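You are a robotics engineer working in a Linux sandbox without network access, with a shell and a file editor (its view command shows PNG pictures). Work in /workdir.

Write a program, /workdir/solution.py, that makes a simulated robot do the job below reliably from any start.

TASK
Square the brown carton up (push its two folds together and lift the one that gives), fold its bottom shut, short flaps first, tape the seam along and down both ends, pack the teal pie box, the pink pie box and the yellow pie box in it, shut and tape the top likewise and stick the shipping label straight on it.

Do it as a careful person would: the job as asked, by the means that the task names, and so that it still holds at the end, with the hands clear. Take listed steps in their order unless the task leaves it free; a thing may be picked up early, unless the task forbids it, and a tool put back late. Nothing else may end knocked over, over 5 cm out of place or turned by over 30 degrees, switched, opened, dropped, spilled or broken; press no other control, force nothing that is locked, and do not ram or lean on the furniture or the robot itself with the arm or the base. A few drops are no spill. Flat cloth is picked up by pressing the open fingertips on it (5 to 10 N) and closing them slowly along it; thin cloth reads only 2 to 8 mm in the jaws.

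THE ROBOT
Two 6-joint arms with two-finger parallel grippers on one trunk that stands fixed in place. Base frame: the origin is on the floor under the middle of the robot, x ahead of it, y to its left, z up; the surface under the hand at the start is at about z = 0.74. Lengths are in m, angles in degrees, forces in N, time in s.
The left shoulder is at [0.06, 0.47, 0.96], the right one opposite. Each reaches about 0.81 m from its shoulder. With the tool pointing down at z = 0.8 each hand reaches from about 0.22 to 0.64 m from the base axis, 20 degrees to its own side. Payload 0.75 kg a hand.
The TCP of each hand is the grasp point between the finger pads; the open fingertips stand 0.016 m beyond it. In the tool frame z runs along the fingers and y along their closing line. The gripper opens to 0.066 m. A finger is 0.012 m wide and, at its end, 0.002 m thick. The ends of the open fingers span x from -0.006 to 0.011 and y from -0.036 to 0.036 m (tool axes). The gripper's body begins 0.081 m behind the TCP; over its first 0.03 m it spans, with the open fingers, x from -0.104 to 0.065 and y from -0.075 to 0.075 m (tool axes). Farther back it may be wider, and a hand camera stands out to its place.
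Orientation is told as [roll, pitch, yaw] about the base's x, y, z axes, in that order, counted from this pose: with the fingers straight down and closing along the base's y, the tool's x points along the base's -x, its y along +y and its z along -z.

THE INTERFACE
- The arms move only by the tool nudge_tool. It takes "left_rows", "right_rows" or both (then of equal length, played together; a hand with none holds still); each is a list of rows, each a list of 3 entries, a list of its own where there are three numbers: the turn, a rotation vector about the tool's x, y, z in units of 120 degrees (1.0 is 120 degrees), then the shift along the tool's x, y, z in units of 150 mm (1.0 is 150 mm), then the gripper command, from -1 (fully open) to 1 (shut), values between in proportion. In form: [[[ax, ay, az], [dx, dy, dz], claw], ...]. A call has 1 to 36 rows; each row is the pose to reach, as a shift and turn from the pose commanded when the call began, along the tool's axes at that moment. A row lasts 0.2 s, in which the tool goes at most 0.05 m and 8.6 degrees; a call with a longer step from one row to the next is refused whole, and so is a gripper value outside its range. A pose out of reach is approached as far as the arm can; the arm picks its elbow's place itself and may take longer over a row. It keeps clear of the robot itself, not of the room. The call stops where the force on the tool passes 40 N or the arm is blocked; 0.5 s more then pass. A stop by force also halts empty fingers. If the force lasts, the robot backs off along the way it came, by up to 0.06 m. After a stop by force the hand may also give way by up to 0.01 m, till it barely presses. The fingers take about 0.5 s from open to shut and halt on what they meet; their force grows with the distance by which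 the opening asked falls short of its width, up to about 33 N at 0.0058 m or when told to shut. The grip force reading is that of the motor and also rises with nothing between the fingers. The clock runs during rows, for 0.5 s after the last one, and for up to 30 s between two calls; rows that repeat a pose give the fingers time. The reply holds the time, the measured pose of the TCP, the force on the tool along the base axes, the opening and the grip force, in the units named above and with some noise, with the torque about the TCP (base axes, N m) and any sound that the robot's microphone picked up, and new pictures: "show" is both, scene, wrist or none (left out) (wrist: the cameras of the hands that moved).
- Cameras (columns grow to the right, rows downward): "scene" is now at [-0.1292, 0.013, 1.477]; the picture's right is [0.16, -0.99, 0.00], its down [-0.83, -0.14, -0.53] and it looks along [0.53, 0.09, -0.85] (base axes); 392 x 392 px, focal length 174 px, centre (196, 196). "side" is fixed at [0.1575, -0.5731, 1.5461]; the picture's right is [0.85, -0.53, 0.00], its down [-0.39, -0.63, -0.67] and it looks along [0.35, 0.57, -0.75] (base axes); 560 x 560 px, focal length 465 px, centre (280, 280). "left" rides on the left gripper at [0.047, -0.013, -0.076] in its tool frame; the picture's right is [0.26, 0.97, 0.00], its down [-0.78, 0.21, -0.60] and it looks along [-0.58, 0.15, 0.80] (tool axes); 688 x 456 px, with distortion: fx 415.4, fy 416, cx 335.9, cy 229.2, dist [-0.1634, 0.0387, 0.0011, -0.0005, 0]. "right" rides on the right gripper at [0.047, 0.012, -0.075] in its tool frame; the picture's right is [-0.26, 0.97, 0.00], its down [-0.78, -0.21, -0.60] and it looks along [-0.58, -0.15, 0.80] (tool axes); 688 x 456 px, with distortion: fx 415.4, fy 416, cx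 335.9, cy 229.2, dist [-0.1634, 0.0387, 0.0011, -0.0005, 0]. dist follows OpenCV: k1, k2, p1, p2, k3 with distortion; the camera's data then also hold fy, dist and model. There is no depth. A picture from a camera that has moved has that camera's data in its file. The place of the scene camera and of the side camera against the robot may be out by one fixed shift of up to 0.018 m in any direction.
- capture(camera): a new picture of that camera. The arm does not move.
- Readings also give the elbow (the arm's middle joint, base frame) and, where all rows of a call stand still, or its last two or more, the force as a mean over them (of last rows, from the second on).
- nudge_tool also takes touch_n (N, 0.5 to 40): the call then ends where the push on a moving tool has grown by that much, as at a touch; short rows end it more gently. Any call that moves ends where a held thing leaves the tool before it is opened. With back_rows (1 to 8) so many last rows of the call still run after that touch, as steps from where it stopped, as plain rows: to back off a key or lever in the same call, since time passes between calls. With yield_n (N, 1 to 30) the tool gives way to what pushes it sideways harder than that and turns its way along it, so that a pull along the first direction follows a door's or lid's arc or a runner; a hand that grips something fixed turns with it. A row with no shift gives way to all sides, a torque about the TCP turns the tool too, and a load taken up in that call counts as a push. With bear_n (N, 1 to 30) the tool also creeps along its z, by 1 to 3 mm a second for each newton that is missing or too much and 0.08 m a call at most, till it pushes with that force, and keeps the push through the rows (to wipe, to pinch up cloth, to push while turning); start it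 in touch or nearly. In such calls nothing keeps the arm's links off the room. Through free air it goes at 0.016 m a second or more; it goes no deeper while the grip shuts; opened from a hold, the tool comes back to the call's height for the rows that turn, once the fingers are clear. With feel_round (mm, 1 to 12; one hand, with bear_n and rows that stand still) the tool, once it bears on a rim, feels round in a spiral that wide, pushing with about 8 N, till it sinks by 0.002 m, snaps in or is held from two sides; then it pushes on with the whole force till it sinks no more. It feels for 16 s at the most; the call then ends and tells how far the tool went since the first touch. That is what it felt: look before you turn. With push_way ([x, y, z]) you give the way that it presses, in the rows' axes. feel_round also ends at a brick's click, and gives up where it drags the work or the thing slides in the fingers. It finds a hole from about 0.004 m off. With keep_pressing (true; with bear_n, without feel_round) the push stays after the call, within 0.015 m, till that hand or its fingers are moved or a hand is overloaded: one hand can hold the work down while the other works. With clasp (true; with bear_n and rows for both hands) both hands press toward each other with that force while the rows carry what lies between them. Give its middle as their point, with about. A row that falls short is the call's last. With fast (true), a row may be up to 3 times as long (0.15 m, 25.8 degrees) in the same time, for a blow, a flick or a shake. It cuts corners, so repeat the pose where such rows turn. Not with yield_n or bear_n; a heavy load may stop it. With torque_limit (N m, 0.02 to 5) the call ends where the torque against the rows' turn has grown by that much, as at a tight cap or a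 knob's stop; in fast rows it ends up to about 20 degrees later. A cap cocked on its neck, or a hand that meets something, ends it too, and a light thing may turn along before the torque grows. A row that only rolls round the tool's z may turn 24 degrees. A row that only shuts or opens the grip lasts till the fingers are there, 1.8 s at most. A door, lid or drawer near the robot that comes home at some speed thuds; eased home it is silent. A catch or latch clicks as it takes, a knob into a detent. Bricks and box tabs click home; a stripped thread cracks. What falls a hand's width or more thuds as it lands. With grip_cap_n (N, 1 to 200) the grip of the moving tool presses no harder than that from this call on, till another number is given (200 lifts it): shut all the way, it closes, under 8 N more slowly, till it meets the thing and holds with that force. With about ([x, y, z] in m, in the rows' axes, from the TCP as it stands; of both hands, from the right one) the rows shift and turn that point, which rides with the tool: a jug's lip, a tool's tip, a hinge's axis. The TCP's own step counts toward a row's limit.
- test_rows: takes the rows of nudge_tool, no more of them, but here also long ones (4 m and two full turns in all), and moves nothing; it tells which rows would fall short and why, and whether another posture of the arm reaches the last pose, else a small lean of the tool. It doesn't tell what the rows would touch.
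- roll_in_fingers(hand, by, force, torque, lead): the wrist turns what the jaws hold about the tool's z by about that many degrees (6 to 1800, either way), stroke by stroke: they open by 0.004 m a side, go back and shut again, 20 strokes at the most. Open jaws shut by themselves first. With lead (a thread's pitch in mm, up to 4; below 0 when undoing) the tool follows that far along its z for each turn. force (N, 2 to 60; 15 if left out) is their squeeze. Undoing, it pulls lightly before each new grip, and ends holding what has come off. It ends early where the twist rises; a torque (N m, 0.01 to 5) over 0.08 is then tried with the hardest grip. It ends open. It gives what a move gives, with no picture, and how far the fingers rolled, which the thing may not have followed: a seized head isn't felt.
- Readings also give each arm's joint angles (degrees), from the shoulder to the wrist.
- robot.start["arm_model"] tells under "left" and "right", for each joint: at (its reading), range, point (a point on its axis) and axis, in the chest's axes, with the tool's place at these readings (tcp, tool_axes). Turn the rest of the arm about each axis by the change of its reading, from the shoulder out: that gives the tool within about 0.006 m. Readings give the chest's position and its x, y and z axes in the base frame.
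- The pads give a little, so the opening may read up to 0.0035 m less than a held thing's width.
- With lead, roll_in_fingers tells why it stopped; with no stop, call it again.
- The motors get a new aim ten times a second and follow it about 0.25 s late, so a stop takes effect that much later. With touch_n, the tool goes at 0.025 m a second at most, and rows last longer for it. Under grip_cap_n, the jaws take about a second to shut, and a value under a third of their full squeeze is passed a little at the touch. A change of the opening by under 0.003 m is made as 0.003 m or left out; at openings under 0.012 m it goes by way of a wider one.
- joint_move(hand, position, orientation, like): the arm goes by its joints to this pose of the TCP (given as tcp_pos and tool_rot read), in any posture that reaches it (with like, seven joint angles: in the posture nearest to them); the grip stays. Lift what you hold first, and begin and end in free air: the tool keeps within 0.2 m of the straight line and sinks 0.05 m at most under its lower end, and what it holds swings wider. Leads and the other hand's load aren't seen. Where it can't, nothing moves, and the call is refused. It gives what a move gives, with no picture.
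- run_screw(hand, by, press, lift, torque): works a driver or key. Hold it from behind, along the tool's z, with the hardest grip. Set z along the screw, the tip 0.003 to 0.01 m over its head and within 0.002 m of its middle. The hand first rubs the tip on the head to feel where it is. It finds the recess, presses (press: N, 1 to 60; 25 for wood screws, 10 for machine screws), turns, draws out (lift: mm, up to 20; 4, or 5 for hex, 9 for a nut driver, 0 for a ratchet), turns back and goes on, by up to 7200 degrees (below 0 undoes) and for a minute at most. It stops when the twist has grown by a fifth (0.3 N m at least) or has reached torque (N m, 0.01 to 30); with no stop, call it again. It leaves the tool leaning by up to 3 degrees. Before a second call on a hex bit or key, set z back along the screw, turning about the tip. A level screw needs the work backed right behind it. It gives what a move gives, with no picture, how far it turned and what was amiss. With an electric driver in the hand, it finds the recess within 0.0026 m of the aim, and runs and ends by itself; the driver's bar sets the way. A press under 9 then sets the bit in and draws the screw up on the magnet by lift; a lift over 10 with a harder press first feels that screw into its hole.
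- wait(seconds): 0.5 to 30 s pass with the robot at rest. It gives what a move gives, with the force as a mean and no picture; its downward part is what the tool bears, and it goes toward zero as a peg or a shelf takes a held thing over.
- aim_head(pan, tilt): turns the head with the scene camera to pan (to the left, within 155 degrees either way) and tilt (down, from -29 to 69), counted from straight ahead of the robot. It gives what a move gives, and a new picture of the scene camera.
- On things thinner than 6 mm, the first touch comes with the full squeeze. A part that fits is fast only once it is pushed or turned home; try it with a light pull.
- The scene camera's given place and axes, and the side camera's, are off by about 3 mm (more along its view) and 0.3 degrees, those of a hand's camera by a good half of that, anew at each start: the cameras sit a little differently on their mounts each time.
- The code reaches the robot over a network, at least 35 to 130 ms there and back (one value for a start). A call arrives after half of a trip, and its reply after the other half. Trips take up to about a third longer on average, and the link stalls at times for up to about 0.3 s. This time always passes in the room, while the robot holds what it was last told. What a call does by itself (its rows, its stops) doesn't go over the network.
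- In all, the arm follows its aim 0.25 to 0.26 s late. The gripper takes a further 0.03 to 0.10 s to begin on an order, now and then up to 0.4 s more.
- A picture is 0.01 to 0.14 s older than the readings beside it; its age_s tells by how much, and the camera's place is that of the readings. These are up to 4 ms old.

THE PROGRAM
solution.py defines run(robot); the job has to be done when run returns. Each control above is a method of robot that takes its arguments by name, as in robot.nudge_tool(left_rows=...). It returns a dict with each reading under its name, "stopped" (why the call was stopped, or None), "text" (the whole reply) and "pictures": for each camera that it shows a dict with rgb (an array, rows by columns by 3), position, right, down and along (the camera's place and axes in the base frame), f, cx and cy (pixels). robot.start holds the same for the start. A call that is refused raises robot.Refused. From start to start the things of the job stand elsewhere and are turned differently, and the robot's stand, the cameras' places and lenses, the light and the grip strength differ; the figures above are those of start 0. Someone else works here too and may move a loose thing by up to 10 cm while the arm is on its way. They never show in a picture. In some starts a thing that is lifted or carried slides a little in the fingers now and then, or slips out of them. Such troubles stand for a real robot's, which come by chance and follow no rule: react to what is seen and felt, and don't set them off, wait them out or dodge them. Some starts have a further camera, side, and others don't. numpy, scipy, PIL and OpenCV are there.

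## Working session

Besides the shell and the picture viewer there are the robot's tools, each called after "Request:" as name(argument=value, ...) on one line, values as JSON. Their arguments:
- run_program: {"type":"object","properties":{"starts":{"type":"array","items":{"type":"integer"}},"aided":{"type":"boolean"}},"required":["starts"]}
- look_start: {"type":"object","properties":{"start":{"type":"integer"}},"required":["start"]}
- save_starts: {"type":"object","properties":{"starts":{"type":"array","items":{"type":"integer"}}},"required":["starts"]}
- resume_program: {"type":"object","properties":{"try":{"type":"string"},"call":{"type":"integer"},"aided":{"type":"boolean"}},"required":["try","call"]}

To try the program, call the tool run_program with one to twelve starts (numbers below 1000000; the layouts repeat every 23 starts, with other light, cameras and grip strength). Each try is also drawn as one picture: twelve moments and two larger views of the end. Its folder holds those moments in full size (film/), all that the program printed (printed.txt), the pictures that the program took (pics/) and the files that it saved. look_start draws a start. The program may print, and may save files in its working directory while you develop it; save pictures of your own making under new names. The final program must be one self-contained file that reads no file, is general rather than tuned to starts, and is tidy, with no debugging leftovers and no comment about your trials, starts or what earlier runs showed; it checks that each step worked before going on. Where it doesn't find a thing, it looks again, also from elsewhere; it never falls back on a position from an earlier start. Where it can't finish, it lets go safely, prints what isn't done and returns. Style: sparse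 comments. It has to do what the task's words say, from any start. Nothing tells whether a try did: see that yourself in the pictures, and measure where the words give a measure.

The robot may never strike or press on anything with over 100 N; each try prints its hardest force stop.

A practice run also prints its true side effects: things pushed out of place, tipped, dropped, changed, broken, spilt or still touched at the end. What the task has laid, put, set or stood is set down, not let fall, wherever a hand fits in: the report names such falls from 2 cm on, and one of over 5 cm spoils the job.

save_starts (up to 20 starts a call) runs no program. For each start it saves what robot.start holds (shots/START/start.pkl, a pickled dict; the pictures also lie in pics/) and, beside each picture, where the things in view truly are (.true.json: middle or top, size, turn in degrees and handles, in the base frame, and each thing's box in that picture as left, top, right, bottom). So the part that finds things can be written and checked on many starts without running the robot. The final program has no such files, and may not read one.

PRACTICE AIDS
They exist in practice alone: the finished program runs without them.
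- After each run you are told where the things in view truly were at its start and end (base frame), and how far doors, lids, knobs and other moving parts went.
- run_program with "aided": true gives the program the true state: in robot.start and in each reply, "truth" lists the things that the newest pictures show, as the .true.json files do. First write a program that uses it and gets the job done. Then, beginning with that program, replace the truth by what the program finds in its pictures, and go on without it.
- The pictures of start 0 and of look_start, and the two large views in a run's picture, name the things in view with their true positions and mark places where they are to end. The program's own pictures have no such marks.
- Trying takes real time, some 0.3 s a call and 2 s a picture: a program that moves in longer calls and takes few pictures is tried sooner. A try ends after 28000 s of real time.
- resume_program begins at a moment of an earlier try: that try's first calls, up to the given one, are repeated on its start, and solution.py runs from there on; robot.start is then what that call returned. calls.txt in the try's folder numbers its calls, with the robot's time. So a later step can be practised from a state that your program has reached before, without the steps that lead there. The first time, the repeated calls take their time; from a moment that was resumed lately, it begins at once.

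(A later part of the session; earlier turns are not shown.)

```bash
cd /workdir && cat src/c_vision.py src/d_carton.py
```

```text
# ---------------------------------------------------------------- pictures

@dataclass(frozen=True)
class Tint:
    """A mix of the balanced colours, the share of the brightness from which it counts, and the widest print on it."""
    mix: tuple
    share: float
    fill: float = 0.0
    base: float = 0.0


BROWN = Tint((1, 0, -1), 0.08)
RED = Tint((1, -0.5, -0.5), 0.17)
WHITE = Tint((1, 1, 1), 0.15, 0.012, -1.5)
PIE_TINTS = {'teal': Tint((-1, 0.5, 0.5), 0.065, 0.05), 'pink': Tint((0.3, -1, 0.7), 0.04, 0.05),
             'yellow': Tint((0, 1, -1), 0.11, 0.05)}


class View:
    """One picture and its camera."""

    def __init__(self, name, picture, arms, reading=None):
        self.name, self.arms, self.reading = name, arms, reading
        self.rgb = picture['rgb']
        u, _, vt = np.linalg.svd(np.column_stack([picture['right'], picture['down'], picture['along']]))
        self.told = self.p, self.R = np.array(picture['position'], float), u @ vt
        self.f = np.array([picture['f'], picture.get('fy', picture['f'])])
        self.middle = np.array([picture['cx'], picture['cy']]) - 0.5
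        self.lens = np.zeros(5) if picture.get('dist') is None else np.array(picture['dist'], float)
        self.size = np.array(self.rgb.shape[1::-1])
        self.hidden = np.zeros(self.rgb.shape[:2], np.float32)
        self.blur = 2.0 if name == 'scene' else 3.0

    def place(self, mount, hand=None):
        """Corrects the camera's pose for its mount and, on a hand, for the arm's calibration."""
        p, R = self.told
        if hand:
            (p0, R0), (p1, R1) = hand.nominal.pose(self.reading), hand.arm.pose(self.reading + hand.offset)
            p, R = p1 + R1 @ R0.T @ (p - p0), R1 @ R0.T @ R
        self.p, self.R = p + R @ mount[:3], R @ rot(mount[3:])

    @property
    def scale(self):
        """Pixels to the metre on the table."""
        return self.f[0] * max(-self.R[2, 2], 0.6) / max(self.p[2] - TABLE - 0.02, 0.1)

    def distort(self, xy):
        k1, k2, p1, p2, k3 = self.lens
        x, y = xy[..., :1], xy[..., 1:]
        r2 = np.minimum(x * x + y * y, 2.0)
        skew = np.concatenate([2 * p1 * x * y + p2 * (r2 + 2 * x * x), p1 * (r2 + 2 * y * y) + 2 * p2 * x * y], -1)
        return (xy * (1 + r2 * (k1 + r2 * (k2 + r2 * k3))) + skew) * self.f + self.middle

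    def depth(self, points):
        return (points - self.p) @ self.R[:, 2]

    def flat(self, points):
        local = (points - self.p) @ self.R
        return local[..., :2] / np.maximum(local[..., 2:], 1e-3)

    def pixel(self, points):
        return self.distort(self.flat(points))

    def on(self, pixels, z):
        """Where the pixels' rays meet the level z."""
        pixels = np.asarray(pixels, float)
        xy = (pixels - self.middle) / self.f
        for _ in range(10):
            xy = xy + (pixels - self.distort(xy)) / self.f
        rays = np.concatenate([xy, np.ones_like(xy[..., :1])], -1) @ self.R.T
        return self.p + rays * ((z - self.p[2]) / rays[..., 2:])

    def inside(self, pixels, margin=2):
        return ((pixels > margin) & (pixels < self.size - 1 - margin)).all(-1)

    def screened(self, points, blocks):
        """Which of the points lie behind one of the blocks."""
        corners = np.array(blocks)
        inverse = np.linalg.inv(corners[:, [4, 2, 1]] - corners[:, :1])
        start = np.einsum('bi,bij->bj', self.p - corners[:, 0], inverse)
        crossings = np.array([[-start], [1 - start]]) / (np.einsum('ni,bij->nbj', points - self.p, inverse) + 1e-12)
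        return (crossings.min(0).max(-1) < crossings.max(0).min(-1).clip(max=0.985)).any(1)

    def table_colours(self):
        pixels = self.pixel(grid(0.33, 0.66, -0.5, 0.35, 0.01) + Z * TABLE).reshape(-1, 2)
        pixels = pixels[self.inside(pixels)].astype(int)
        return self.rgb[pixels[:, 1], pixels[:, 0]]

    def balance(self, white):
        """Scales the table's colour to one and hides what is dark where the arms are."""
        self.colour = cv2.GaussianBlur(self.rgb.astype(np.float32), (0, 0), 0.25 * self.blur) / np.float32(white)
        self.light = self.colour.sum(-1) + 0.1
        arms = self.silhouette([part[self.depth(part) > 0.02] for part in self.arms if self.depth(part).max() > 0.03])
        arms = grown(arms, self.f[0] * 0.035) & (self.light < 1.7) & (self.share(BROWN) < BROWN.share)
        self.hidden = grown(arms, self.blur - 1).astype(np.float32)

    def signal(self, tint):
        return self.colour @ np.float32(tint.mix) + tint.base

    def share(self, tint):
        return self.signal(tint) / self.light

    def silhouette(self, parts, scale=1):
        mask = np.zeros(self.size[::-1] * scale, np.uint8)
        for part in parts:
            pixels = ((self.pixel(part) + 0.5) * scale - 0.5) * 16
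            cv2.fillConvexPoly(mask, cv2.convexHull(pixels.clip(-1e6, 1e6).astype(np.int32)), 1, shift=4)
        return mask

    def outline(self, parts):
        """Points on the outline of convex parts, as (corner, corner, share), with outward normals in pixels."""
        corners = np.concatenate(parts)
        xy = self.flat(corners) * self.f[0]
        samples, hulls, first = [], [], 0
        for part in parts:
            i = first + cv2.convexHull(xy[first:first + len(part)].astype(np.float32), returnPoints=False)[:, 0]
            j = np.roll(i, -1)
            normals = (xy[j] - xy[i])[:, ::-1] * [1, -1]
            normals /= np.linalg.norm(normals, axis=1, keepdims=True) + 1e-9
            hulls.append((normals, (normals * xy[i]).sum(1)))
            for a, b, normal in zip(i, j, normals):
                count = int(norm(corners[a] - corners[b]) / 0.007 + 0.4)
                samples += [(a, b, (k + 0.5) / count, *normal) for k in range(count)]
            first += len(part)
        samples = np.array(samples)
        spots, normals = samples[:, :3], samples[:, 3:]
        at = self.flat(spot_points(corners, spots)) * self.f[0]

        def covered(by):
            return np.any([((at + normals * by) @ n.T < d).all(1) for n, d in hulls], axis=0)

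        keep = covered(-self.blur) & ~covered(0.7) & ~covered(1.5 * self.blur) & (abs(at) < 1.2 * self.f[0]).all(1)
        keep &= self.inside(self.distort(at / self.f[0]), 2 * self.blur)
        along = normals[:, ::-1] * [-1, 1]
        along = self.distort((at + along) / self.f[0]) - self.distort(at / self.f[0])
        normals = along[:, ::-1] * [1, -1] / np.linalg.norm(along, axis=1, keepdims=True)
        return spots[keep], normals[keep]

    def edges(self, pixels, normals, span, tint):
        """Looks along the normals for where the tint ends: the pixels found, which were found, which could be."""
        half = int(2 * max(self.blur, span / 5))
        steps = np.arange(-int(2 * span) - half, int(2 * span) + half + 1) / 2
        lines = pixels[:, None] + normals[:, None] * steps[:, None]
        signal, light = sample(self.signal(tint), lines), sample(self.light, lines)
        blind = (sample(self.hidden, lines) > 0.3) | ~self.inside(lines)

        def sides(values):
            total = np.cumsum(values, 1)
            mean = (total[:, half:] - total[:, :-half]) / half
            return mean[:, :-half] - values[:, half:-half] / half + values[:, :-2 * half] / half, mean[:, half:]

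        (s_in, s_out), (l_in, l_out), unseen = sides(signal), sides(light), sum(sides(blind * 1.0)) > 1e-6
        inner, outer = s_in / l_in / tint.share, s_out / l_out / tint.share
        score = (np.minimum(inner, 2) - outer.clip(0)) * (inner > 1) * (outer < 0.6 * inner) * ~unseen
        best = (score * (1 - 0.3 * (steps[half:-half] / span) ** 2)).argmax(1)
        rows = np.arange(len(pixels))
        fall = (signal[:, :-1] - signal[:, 1:]).clip(0) ** 2 + 1e-12
        middles, at = steps[:-1] + 0.25, steps[half:-half][best]
        for width in (half / 2, self.blur / 2):
            weight = fall * np.exp(-0.5 * ((middles - at[:, None]) / width) ** 2) + 1e-30
            at = weight @ middles / weight.sum(1)
        return pixels + normals * at[:, None], score[rows, best] > 0.5, ~unseen[:, unseen.shape[1] // 2]


def grown(mask, by):
    return cv2.dilate(mask.astype(np.uint8), np.ones((2 * int(by) + 1,) * 2, np.uint8)) > 0


def grid(x0, x1, y0, y1, step):
    x, y = np.meshgrid(np.arange(x0, x1, step), np.arange(y0, y1, step), indexing='ij')
    return np.stack([x, y, 0 * x], -1)


def sample(image, pixels):
    pixels = pixels.astype(np.float32)
    return cv2.remap(image, pixels[..., 0], pixels[..., 1], cv2.INTER_LINEAR, borderMode=cv2.BORDER_REPLICATE)


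def spot_points(corners, spots):
    a, b = corners[spots[:, 0].astype(int)], corners[spots[:, 1].astype(int)]
    return a + (b - a) * spots[:, 2:]


def block(origin, axes, *spans):
    return origin + np.array([(a, b, c) for a in spans[0] for b in spans[1] for c in spans[2]]) @ np.array(axes)


def table_white(views):
    colours = np.concatenate([view.table_colours() for view in views]).astype(float)
    blue = colours[:, 2]
    return np.median(colours[(blue >= np.percentile(blue, 75)) & (blue <= np.percentile(blue, 95))], axis=0)


@dataclass
class Fit:
    values: np.ndarray
    doubt: np.ndarray
    match: float
    count: int


def fit(shape, guess, spread, views, tint, reaches=(0.02, 0.01, 0.005, 0.003), wobble=0.001):
    """Fits the parameters of shape(values), a list of convex parts, to the tint's edges in the views.

    reaches: how far to look for an edge, round by round. wobble: how far a camera's place may be off.
    """
    guess, spread, n = np.array(guess, float), np.array(spread, float), len(guess)
    x = np.zeros(n + 2 * len(views))
    hessian, match, count = np.eye(len(x)), 0.0, 0
    for reach in reaches:
        parts, found, expected = shape(guess + x[:n] * spread), [], 0
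        for k, view in enumerate(views):
            corners = np.concatenate(parts)
            if view.depth(corners).min() < 0.02:
                continue
            spots, normals = view.outline(parts)
            if len(spots) < 4:
                continue
            points = spot_points(corners, spots)
            scale = view.f[0] / np.median(view.depth(points))
            span = float(np.clip(reach * scale, 2, 90))
            shift = x[n + 2 * k:n + 2 * k + 2] * wobble * scale
            pixels, good, open_ = view.edges(view.pixel(points) + shift, normals, span, tint)
            expected += (good | open_).sum()
            if good.any():
                found.append((k, view, spots[good], normals[good], pixels[good], scale, max(0.6, span / 6)))
        if not found:
            return Fit(guess, spread, 0.0, 0)

        def misses(x):
            corners = np.concatenate(shape(guess + x[:n] * spread))
            return np.concatenate([
                ((view.pixel(spot_points(corners, spots)) + x[n + 2 * k:n + 2 * k + 2] * wobble * scale - pixels)
                 * normals).sum(1) / noise for k, view, spots, normals, pixels, scale, noise in found])

        worth = np.concatenate([np.full(len(f[2]), min(1, 30 / len(f[2]))) for f in found])
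        for _ in range(2):
            miss = misses(x)
            J = np.column_stack([(misses(x + 1e-3 * e) - miss) / 1e-3 for e in np.eye(len(x))])
            step = np.zeros(len(x))
            for tolerance in (8, 4, 2, 1.5, 1.5):
                weighted = J.T * (worth / (1 + ((miss + J @ step) / tolerance) ** 2))
                hessian = weighted @ J + np.eye(len(x))
                step = -np.linalg.solve(hessian, weighted @ miss + x)
            x = x + step
        count = int((abs(misses(x)) < 2).sum())
        match = count / max(expected, 1)
    return Fit(guess + x[:n] * spread, np.sqrt(np.diag(np.linalg.inv(hessian)))[:n] * spread, match, count)


def evidence(view, tint):
    """+1 where the tint shows and -1 where it doesn't."""
    votes = np.clip(2 * view.share(tint) / tint.share - 2, -1, 1)
    size = int(tint.fill * view.scale) // 2 * 2 + 1
    votes = cv2.morphologyEx(votes, cv2.MORPH_CLOSE, np.ones((size, size), np.uint8))
    return np.where((view.hidden > 0) & (votes < 0), -0.3, votes).astype(np.float32)


def misfit(view, parts, tint):
    """The area where the tint and the parts' silhouette disagree, as a share of the silhouette."""
    inside, tinted = view.silhouette(parts) > 0, view.share(tint) > tint.share
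    slack = 0.004 * view.scale
    missing = ~grown(~inside, slack) & ~tinted & (view.hidden == 0)
    extra = grown(inside, 0.025 * view.scale) & ~grown(inside, slack) & tinted
    return (missing.sum() + extra.sum()) / (inside.sum() + 1)


def search(view, votes, shape, places, reach, rim):
    """Slides shape(x, y, ...) over the votes from each of the places; returns the best score (to 1) and place."""
    results = []
    for place in places:
        place = np.array(place, float)
        for limit in (reach, 0.02):
            parts = shape(place)
            mask = view.silhouette(parts, 2)
            mask = cv2.resize(mask.astype(np.float32), tuple(view.size), interpolation=cv2.INTER_AREA)
            mask = 1.6 * mask - 0.6 * cv2.dilate(mask, np.ones((int(rim * view.scale + 1) * 2 + 1,) * 2, np.uint8))
            x, y, w, h = cv2.boundingRect((mask != 0).astype(np.uint8))
            if w * h == 0:
                break
            centre = np.concatenate(parts).mean(0)
            m = int(limit * view.scale) + 1
            padded = cv2.copyMakeBorder(votes, m, m, m, m, cv2.BORDER_CONSTANT, value=-0.3)
            scores = cv2.matchTemplate(padded[y:y + h + 2 * m, x:x + w + 2 * m], mask[y:y + h, x:x + w], cv2.TM_CCORR)
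            _, score, _, shift = cv2.minMaxLoc(scores)
            place[:2] += (view.on(view.pixel(centre) + shift - m, centre[2]) - centre)[:2].clip(-0.5, 0.5)
        else:
            results.append((score / abs(mask).sum(), place))
    return max(results, key=lambda result: result[0], default=(0, np.array(places[0], float)))


# ---------------------------------------------------------------- the carton's shape

LONG, SHORT, HEIGHT, BOARD, FLAP = 0.21, 0.15, 0.101, 0.0034, 0.076
FAR, NEAR, LEFT, RIGHT = range(4)


def carton_parts(centre, a, b, corner, upper, lower):
    """Walls and flaps. a runs along the long walls, b across; upper and lower are the flaps' angles."""
    c = np.cross(a, b)
    slant = a * cos(corner) + b * sin(corner)
    out = a * sin(corner) - b * cos(corner)
    sides = [(-slant * SHORT / 2, a, -b, LONG, 0), (slant * SHORT / 2, a, b, LONG, 0),
             (a * LONG / 2, slant, out, SHORT, 0.004), (-a * LONG / 2, slant, -out, SHORT, 0.004)]
    parts = []
    for i, (middle, along, normal, width, short) in enumerate(sides):
        edge = HEIGHT / 2 - short
        parts.append(block(centre + middle, (along, c, normal), (-width / 2, width / 2), (-edge, edge), (0, BOARD)))
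        for end, angle in ((c, upper[i]), (-c, lower[i])):
            axes = along, end * cos(angle) - normal * sin(angle), normal * cos(angle) + end * sin(angle)
            thick = np.interp(angle, (0, 90), (0, -BOARD / 2)) + np.array([0, BOARD])
            parts.append(block(centre + middle + end * edge, axes, (0.003 - width / 2, width / 2 - 0.003), (0, FLAP), thick))
    return parts


class Lying:
    """The carton on one long wall: that wall's middle, its heading, and the corner's angle (2 when flat)."""

    def __init__(self, x, y, yaw, corner):
        self.values = self.x, self.y, self.yaw, self.corner = x, y, yaw, corner
        self.along, self.away = heading(yaw), heading(yaw + 90)
        self.axes = about(Z, yaw + 90)
        self.centre = self.at(0, LONG / 2 + SHORT / 2 * cos(corner), BOARD + SHORT / 2 * sin(corner))
        self.spread = 0.02, 0.02, 6, 0.1 if corner < 3 else 12

    def at(self, away, along, height):
        """A point measured from the middle of the lower left fold."""
        return np.array([self.x, self.y, TABLE]) + self.away * away + self.along * (along - LONG / 2) + Z * height

    def like(self, *values):
        return Lying(*values, *self.values[len(values):])

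    def variants(self):
        return [Lying(*self.values[:3], corner) for corner in (2, 20, 45, 75, 100)]

    def parts(self):
        return carton_parts(self.centre, self.along, Z, self.corner, [0] * 4, [0] * 4)


class Standing:
    """The carton on end: the middle and heading of its upper opening, its corner's angle and its upper flaps."""
    spread = 0.02, 0.02, 6, 6, 1, 1, 1, 1

    def __init__(self, x, y, yaw, corner, *flaps, inverted):
        self.values = (x, y, yaw, corner, *flaps)
        self.x, self.y, self.yaw, self.corner, self.flaps, self.inverted = x, y, yaw, corner, flaps, inverted
        self.a, self.far = heading(yaw), heading(yaw - 90)
        self.top = np.array([x, y, TABLE + HEIGHT + (FLAP if inverted else BOARD / 2)])
        self.centre = self.at(0, 0, -HEIGHT / 2)

    def at(self, along, far=0.0, height=0.0):
        return self.top + self.a * along + self.far * far + Z * height

    def like(self, *values):
        return Standing(*values, *self.values[len(values):], inverted=self.inverted)

    def with_flaps(self, far=None, near=None, left=None, right=None):
        flaps = [old if new is None else new for old, new in zip(self.flaps, (far, near, left, right))]
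        return self.like(*self.values[:4], *flaps)

    def facing(self, yaw):
        """The same carton, described with the heading that is nearest to yaw."""
        same = abs(nearest(self.yaw, yaw) - yaw) <= 90
        flaps = self.flaps if same else [self.flaps[i] for i in (NEAR, FAR, RIGHT, LEFT)]
        return self.like(self.x, self.y, nearest(self.yaw, yaw, 180), self.corner, *flaps)

    def variants(self):
        return [self.with_flaps(*flaps) for flaps in
                ((0, 0, 0, 0), (0, 0, 60, 60), (40, 0, 85, 85), (48, 48, 88, 88), (90, 90, 90, 90))]

    def parts(self):
        return carton_parts(self.centre, self.a, -self.far, self.corner, self.flaps, [0 if self.inverted else 90] * 4)


def flap_axes(out, angle):
    """The way from a flap's hinge to its edge, and its outer normal; out is the wall's."""
    return Z * cos(angle) - out * sin(angle), out * cos(angle) + Z * sin(angle)
```

```bash
cd /workdir && cat src/e_things.py src/f_bot.py src/g_survey.py
```

```text
# ---------------------------------------------------------------- the other things

GUN_LEVEL, PIE_LEVEL, LABEL_LEVEL = TABLE + 0.033, TABLE + 0.022, TABLE + 0.075
LABEL_LENGTH, LABEL_BAND = 0.114, 0.019


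def level(yaw):
    return heading(yaw), heading(yaw + 90), Z


def gun_parts(roller, axes):
    """Roll and handle. From the roller's middle the axes run forward, toward the roll and along the roller."""
    ring = [(0.0545 * cos(a) - 0.1045, 0.0545 * sin(a) + 0.06, z) for a in range(0, 360, 20) for z in (-0.025, 0.024)]
    bar = [(u, 0.033 + w * s, z * t) for w, z in ((0.0114, 0.007), (0.009, 0.0118), (0.004, 0.014))
           for u in (-0.2945, -0.1645) for s in (-1, 1) for t in (-1, 1)]
    return [roller + np.array(points) @ np.array(axes) for points in (ring, bar)]


def lying_gun(values):
    return gun_parts(np.r_[values[:2], GUN_LEVEL], level(values[2]))


def pie_parts(values):
    z = values[3] if len(values) > 3 else PIE_LEVEL
    return [block(np.r_[values[:2], z], level(values[2]), (-0.059, 0.059), (-0.024, 0.024), (-0.018, 0.018))]


def label_parts(values):
    """The label's white part, from the middle of its free edge."""
    z = values[3] if len(values) > 3 else LABEL_LEVEL
    return [block(np.r_[values[:2], z], level(values[2]), (0, LABEL_LENGTH - LABEL_BAND), (-0.038, 0.038), (-0.0002, 0))]


def gun_blocks(values):
    spans = [((-0.16, -0.05), (0.005, 0.115), (0, 0.06)), ((-0.165, 0.012), (-0.015, 0.05), (0, 0.06)),
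             ((-0.295, -0.165), (0.022, 0.044), (0, 0.047))]
    return [block(np.r_[values[:2], TABLE], level(values[2]), *span) for span in spans]


def feeder_blocks(label):
    return [block(np.r_[label[:2], TABLE], level(label[2]), *span) for span in
            (((0.02, 0.145), (-0.06, 0.06), (0, 0.075)), ((0, 0.02), (-0.038, 0.038), (0.07, 0.075)))]


@dataclass(frozen=True)
class Kind:
    """What a thing looks like: shape(x, y, yaw), its tint, its possible yaws and how much room is round it."""
    name: str
    shape: object
    tint: Tint
    yaws: range
    rim: float = 0.006


FLAT = Kind('flat carton', lambda values: Lying(*values, 2).parts(), BROWN, range(-175, 0, 8))
GUN = Kind('tape gun', lying_gun, BROWN, range(-60, 61, 10))
LABEL = Kind('label', label_parts, WHITE, range(-50, 51, 10), 0.012)
PIES = {name: Kind(name + ' pie box', pie_parts, tint, range(0, 180, 15)) for name, tint in PIE_TINTS.items()}


def find(view, kind, middle, reach, ignore=()):
    """Searches the table within reach of a point, but not the parts to be ignored; returns (x, y, yaw) or None."""
    top = np.concatenate(kind.shape(ZERO))[:, 2].max()
    region = block(np.r_[middle[:2], 0], np.eye(3), (-reach, reach), (-reach, reach), (TABLE, top))
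    inside = view.silhouette([region]) > view.silhouette([part for part in ignore if view.depth(part).min() > 0.02])
    votes = np.where(inside, evidence(view, kind.tint), -1).astype(np.float32)
    place = middle
    for limit in (reach, 0.02):
        score, place = search(view, votes, kind.shape, [(*place[:2], yaw) for yaw in kind.yaws], limit, kind.rim)
    found = fit(kind.shape, place, [0.02, 0.02, 8], [view], kind.tint, (0.012, 0.006, 0.003, 0.002))
    shown = view.inside(view.pixel(np.concatenate(kind.shape(found.values)))).mean()
    sure = score > 0.5 and found.match > 0.33 and shown > 0.7 and (found.doubt < [0.004, 0.004, 3]).all()
    return found.values if sure else None


def table_edge(view):
    """Where the table begins, ahead of the robot."""
    points = grid(0.15, 0.42, -0.55, 0.3, 0.004) + Z * TABLE
    pixels = view.pixel(points)
    plain = (abs(sample(view.share(BROWN), pixels)) < 0.05) & (sample(view.light, pixels) > 1.9)
    rows = plain.mean(1)
    steps = [rows[i:i + 4].min() - rows[i - 4:i].min() for i in range(4, len(rows) - 4)]
    return points[4 + int(np.argmax(steps)), 0, 0]


# ---------------------------------------------------------------- the robot in its room

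def box(*spans):
    return block(ZERO, np.eye(3), *spans)


def gap(points, corners):
    """Signed distances from points to a block."""
    edges = corners[[4, 2, 1]] - corners[0]
    sizes = np.linalg.norm(edges, axis=1)
    local = (points - corners[0]) @ (edges / sizes[:, None]).T
    beyond = np.maximum(-local, local - sizes)
    return np.linalg.norm(beyond.clip(0), axis=-1) + beyond.max(-1).clip(max=0)


def clearance(balls, blocks):
    centres, radii = balls
    return min((gap(centres, corners) - radii).min() for corners in blocks)


AWAY = {name: Aim(np.array([0.36, 0.45 * side, 1.08]), from_rpy(ZERO), 0.066) for name, side in zip(HANDS, (1, -1))}


class Bot(Mover):
    """Looks with the cameras and moves round the things that it knows of."""

    def __init__(self, robot):
        super().__init__(robot)
        self.head, self.white = np.zeros(6), {}
        self.edge = self.carton = self.before = self.gun = self.label = None
        self.pies, self.packed = {}, []
        self.things = {'robot': [box((-0.5, 0.16), (-0.7, 0.7), (0, 0.825))],
                       'table': [box((0.18, 1.2), (-1, 1), (0, TABLE))],
                       'leaflet': [box((0.72, 1.2), (-0.45, 0.05), (0, 1.0))],
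                       'unknown': [box((0.18, 1.2), (-1, 1), (0, 0.82))]}

    def snap(self, name):
        arms = self.left.bodies() + self.right.bodies()
        picture = self.robot.capture(camera=name)['pictures'][name]
        view = View(name, picture, arms, self.hands[name].reading if name in HANDS else None)
        self.place(view)
        return view

    def place(self, view):
        hand = self.hands.get(view.name)
        view.place(hand.mount if hand else self.head, hand)

    def view(self, name):
        view = self.snap(name)
        view.balance(self.white[name])
        return view

    def face(self, name, target, distance, turn=0, tilt=-20):
        """Points a hand's camera at the target, from as steeply above it as the hand can get."""
        hand = self.hands[name]
        for aim in (hand.viewing(target, turn, t, 0, distance) for t in range(tilt, 60, 6)):
            if hand.reaches(aim, 0.2) and self.room(hand, hand.posture(aim)) > 0.03:
                return self.travel(name, aim)
        raise Trouble('the %s hand cannot get a view' % name)

    def touch(self, depth=0.004, **aims):
        """Presses along each aim's force, and returns for each hand the step from its aim to the surface."""
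        ways = {name: unit(aim.F) for name, aim in aims.items()}
        self.go(step=0.006, hold=1, **{name: aim.moved(ways[name] * depth) for name, aim in aims.items()})
        return [way * (way @ (self.hands[name].now.p - aims[name].p)) for name, way in ways.items()]

    def withdraw(self, by=0.07, **shifts):
        """Takes the force off the hands, then moves each by its shift and lifts it."""
        self.go(**{name: self.hands[name].aim.pushing() for name in shifts})
        self.go(**{name: self.hands[name].aim.moved(shift) for name, shift in shifts.items()})
        self.go(**{name: self.hands[name].aim.up(by) for name in shifts})

    def obstacles(self, *but):
        blocks = [corners for name, thing in self.things.items() if name not in but for corners in thing]
        return blocks + (self.carton.parts() if self.carton and 'carton' not in but else [])

    def room(self, hand, q):
        """How far the arm in the posture q stays from everything."""
        centres, radii = balls = hand.balls(q)
        others, sizes = (self.right if hand is self.left else self.left).balls()
        apart = np.linalg.norm(centres[::3, None] - others[::2], axis=-1) - radii[::3, None] - sizes[::2]
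        return min(clearance(balls, self.obstacles()), apart.min() - 0.02)

    def travel(self, name, aim, then=()):
        """Goes to an aim through free air, in a posture that suits the aims that follow."""
        hand = self.hands[name]
        goal = hand.posture(aim, then)
        need(hand.arm.solve(aim.p, aim.R, goal)[1] > -1, 'the %s hand cannot reach its place' % name)

        def raised(q, by):
            p, R = hand.arm.pose(q)
            inward = unit((hand.arm.shoulder - p) * [1, 1, 0])
            return hand.arm.solve(p + by * (Z + 0.4 * inward), R, q)[0]

        def margin(route):
            legs = zip([hand.q] + route, route)
            return min(self.room(hand, q) for a, b in legs for q in np.linspace(a, b, 2 + int(abs(b - a).max() / 0.15)))

        enough = min(0.03, self.room(hand, hand.q), self.room(hand, goal)) - 0.004
        routes = [[goal]]
        for by in (0.06, 0.12, 0.2):
            first, last = raised(hand.q, by), raised(goal, by)
            routes += [[first, goal], [last, goal], [first, last, goal]]
        routes.append([first, hand.posture(AWAY[name]), last, goal])
        for q in next((route for route in routes if margin(route) > enough), None) or max(routes, key=margin):
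            self.swing(hand, q, aim.w if q is goal else None)
        if hand.lost or abs(hand.q - hand.joints).max() > 0.04:
            self.jump(hand, goal)
        if aim.w is not None and aim.w != hand.w:
            self.grip(name, aim.w, 1)


# ---------------------------------------------------------------- survey and calibration

HEAD_AIMS = (-6, 38), (-12, 50), (4, 46)
CALIBRATION_VIEWS = {
    'left': [(-50, 20, 10, 0.36), (-40, 20, 30, 0.33), (-50, 20, -80, 0.27), (-30, 20, -100, 0.31), (10, 20, 40, 0.3),
             (40, 20, 0, 0.35), (70, 20, 100, 0.35)],
    'right': [(80, 20, 0, 0.41), (100, -40, -10, 0.27), (10, -15, -90, 0.27), (-20, 20, -10, 0.34), (-70, 20, -30, 0.36),
              (-100, -50, -80, 0.34), (-30, -5, 100, 0.26)]}


def find_flat(view):
    return find(view, FLAT, (0.5, -0.15), 0.33)


def survey(bot):
    """Finds the table's edge and the flat carton with the scene camera."""
    for name in HANDS:
        bot.travel(name, AWAY[name])
    for pan, tilt in HEAD_AIMS:
        bot.call('aim_head', pan=pan, tilt=tilt)
        view = bot.snap('scene')
        bot.white['scene'] = table_white([view])
        view.balance(bot.white['scene'])
        bot.edge = table_edge(view)
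        place = find_flat(view)
        if place is not None:
            bot.carton = Lying(*place, 2)
            return view
    raise Trouble('the flat carton was not found')


def calibration_views(bot, hand):
    views = []
    for how in CALIBRATION_VIEWS[hand.name]:
        aim = hand.viewing(bot.carton.at(0, 0.18, 0) + Y * (0.08 if hand is bot.left else -0.02), *how)
        inward = unit((hand.arm.shoulder - aim.p) * [1, 1, 0])
        for slid in (aim.moved(inward * by) for by in np.arange(0, 0.13, 0.02)):
            if hand.reaches(slid, 0.15) and bot.room(hand, hand.posture(slid)) > 0.03:
                bot.travel(hand.name, slid)
                bot.grip(hand.name, hand.w, 1)
                views.append(bot.snap(hand.name))
                break
    bot.travel(hand.name, AWAY[hand.name])
    bot.white[hand.name] = table_white(views)
    for view in views:
        view.balance(bot.white[hand.name])
    return views


def solve_calibration(bot, views):
    """Fits the joints' offsets and the mounts of arms and cameras so that all views agree on the flat carton."""
    def shape(values):
        bot.head = values[3:9]
        for hand, own in zip(bot.hands.values(), values[9:].reshape(2, 14)):
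            hand.q = hand.q + own[:6] - hand.offset
            hand.offset, hand.mount, hand.arm.base = own[:6], own[6:12], rot((*own[12:], 0))
        for view in views:
            bot.place(view)
        return FLAT.shape(values[:3])

    def mount(shift, turn):
        return np.r_[[shift] * 3, np.radians([turn] * 3)]

    arm = np.r_[np.radians([0.7, 0.4, 0.4, 2, 2, 2]), mount(0.002, 0.15), np.radians([0.3, 0.3])]
    found = fit(shape, np.r_[bot.carton.values[:3], np.zeros(34)], np.r_[0.02, 0.02, 3, mount(0.012, 0.3), arm, arm],
                views, BROWN, (0.045, 0.025, 0.012, 0.006, 0.003, 0.002), 0.0003)
    shape(found.values)
    return found


def calibrate(bot):
    before = survey(bot)
    views = [view for hand in bot.hands.values() for view in calibration_views(bot, hand)]
    after = bot.view('scene')
    place = find_flat(after)
    need(place is not None and abs((place - bot.carton.values[:3]) / [0.003, 0.003, 1]).max() < 1, 'the carton was moved')
    found = solve_calibration(bot, [before, after] + views)
    need(found.match > 0.7, 'the cameras do not agree on the carton')
    bot.carton, bot.edge, bot.before = Lying(*found.values[:3], 2), table_edge(after), after


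def seek(bot, name, kind, spots, tilt=-20, reach=0.26, short=0.0):
    """Looks for a thing with a hand's camera, at one spot after the other or somewhat short of it."""
    for x, y in spots:
        bot.face(name, np.array([x - short, y, TABLE + 0.03]), 0.42, tilt=tilt)
        place = find(bot.view(name), kind, (x, y), reach, bot.carton.parts())
        if place is not None:
            return place
    raise Trouble('the %s was not found' % kind.name)


def find_gun(bot):
    bot.gun = seek(bot, 'right', GUN, [(0.5, -0.52), (0.5, -0.62), (0.55, -0.42), (0.42, -0.45)], short=0.08)
    bot.things['gun'] = gun_blocks(bot.gun)


def find_label(bot):
    bot.label = seek(bot, 'left', LABEL, [(0.66, 0.13), (0.62, 0.24), (0.62, 0.02)], 20, 0.2)
    bot.things['feeder'] = feeder_blocks(bot.label)


def note_pie(bot, colour, place):
    bot.pies[colour], bot.things[colour] = place, pie_parts(place)


def find_pies(bot):
    """Finds the pie boxes that are still to be packed."""
    wanted = [colour for colour in PIES if colour not in bot.packed]
    for spot in ((0.44, 0.2), (0.42, 0.29), (0.42, 0.08), (0.52, 0.2), (0.34, 0.2), (0.45, -0.1)):
        bot.face('left', np.r_[spot, PIE_LEVEL], 0.42)
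        view = bot.view('left')
        for colour in list(wanted):
            place = find(view, PIES[colour], spot, 0.24, bot.carton.parts())
            if place is not None:
                note_pie(bot, colour, place)
                wanted.remove(colour)
        if not wanted:
            return
    raise Trouble('the %s pie box was not found' % wanted[0])


def find_things(bot):
    find_gun(bot)
    find_pies(bot)
    find_label(bot)
    bot.things.pop('unknown', None)


# ---------------------------------------------------------------- looking at the carton

def refit(views, guess):
    """The carton that the views show near the guess, and a score up to 1."""
    found = fit(lambda values: guess.like(*values).parts(), guess.values, guess.spread, views, BROWN, wobble=0.003)
    carton = guess.like(*found.values)
    parts = carton.parts()
    whole = [view for view in views if view.depth(np.concatenate(parts)).min() > 0.02]
    return found.match - 2 * np.mean([misfit(view, parts, BROWN) for view in whole]), carton


def flap_scores(view, flaps, others):
    """How well each of the flaps fills the carton's silhouette, and how clearly its rim shows."""
    votes = evidence(view, BROWN) * (view.hidden == 0) * ~grown(view.silhouette(others), 0.002 * view.scale)
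    shade, scores = np.log(view.light), []
    for flap in flaps:
        rim = np.linspace(flap[2:4].mean(0), flap[6:].mean(0), 30)
        pixels = view.pixel(rim)
        across = unit(pixels[-1] - pixels[0])[::-1] * [1, -1] * view.blur / 2
        contrast = np.ptp(sample(shade, np.array([pixels - across, pixels, pixels + across])), axis=0)
        shown = view.inside(pixels) & (sample(view.hidden, pixels[None])[0] < 0.3) & ~view.screened(rim, others)
        filled = votes[view.silhouette([flap]) > 0].sum() / view.scale ** 2
        scores.append(np.mean((np.minimum(contrast / 0.3, 1) - 0.4) * shown) + filled / 0.004)
    return np.array(scores)


def scan_flaps(views, carton, expected):
    """Turns one flap after the other to where the views show it."""
    flaps = list(carton.flaps)
    for i in (FAR, NEAR, LEFT, RIGHT):
        if i in (LEFT, RIGHT) and max(flaps[FAR], flaps[NEAR]) > 25:
            flaps[i] = 89
            continue
        angles = np.arange(0 if carton.inverted or i in (LEFT, RIGHT) else -60, 91, 2)
        choices = [carton.with_flaps(*flaps[:i], angle, *flaps[i + 1:]).parts() for angle in angles]
        turned = [parts.pop(3 * i + 1) for parts in choices]
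        scores = sum(flap_scores(view, turned, choices[0]) for view in views)
        flaps[i] = angles[np.argmax(scores - 0.5 * np.tanh(abs(angles - expected[i]) / 30))]
    return carton.with_flaps(*flaps)


def recognise(views, guess):
    score, carton = refit(views, guess)
    for _ in range(2):
        if isinstance(carton, Standing) and score > 0:
            other = scan_flaps(views, carton, guess.flaps)
            if abs(np.subtract(other.flaps, carton.flaps)).max() < 4:
                return score, other
            score, carton = refit(views, other)
    return score, carton


def look(bot, *names, also=()):
    """Measures the carton with the scene camera and those of the named hands, which move off it for that."""
    for name in names:
        bot.face(name, bot.carton.centre, 0.42, -21 if name == 'left' else 32, 5)
    views = [bot.view(name) for name in ('scene', *names)]
    results = [recognise(views, bot.carton)]
    if results[0][0] < 0.6:
        votes = evidence(views[0], BROWN)
        for guess in [bot.carton, *bot.carton.variants(), *also]:
            places = [(guess.x, guess.y, guess.yaw + by) for by in range(-45, 46, 9)]
            place = search(views[0], votes, lambda values: guess.like(*values).parts(), places, 0.15, 0.008)[1]
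            results.append(recognise(views, guess.like(*place)))
    score, carton = max(results, key=lambda result: result[0])
    need(score > 0.3, 'the carton was not recognised')
    bot.carton, bot.before = carton, views[0]
    return views


def vacated(before, after, parts):
    """The share of the carton's picture that has given way to something else."""
    was = (before.silhouette(parts) > 0) & (before.share(BROWN) > 1.2 * BROWN.share)
    gone = was & (after.share(BROWN) < 0.7 * BROWN.share) & (after.hidden == 0)
    return cv2.morphologyEx(gone.astype(np.uint8), cv2.MORPH_OPEN, np.ones((2, 2), np.uint8)).sum() / (was.sum() + 1)


def still_there(bot):
    need(vacated(bot.before, bot.view('scene'), bot.carton.parts()) < 0.03, 'the carton has been moved')
```

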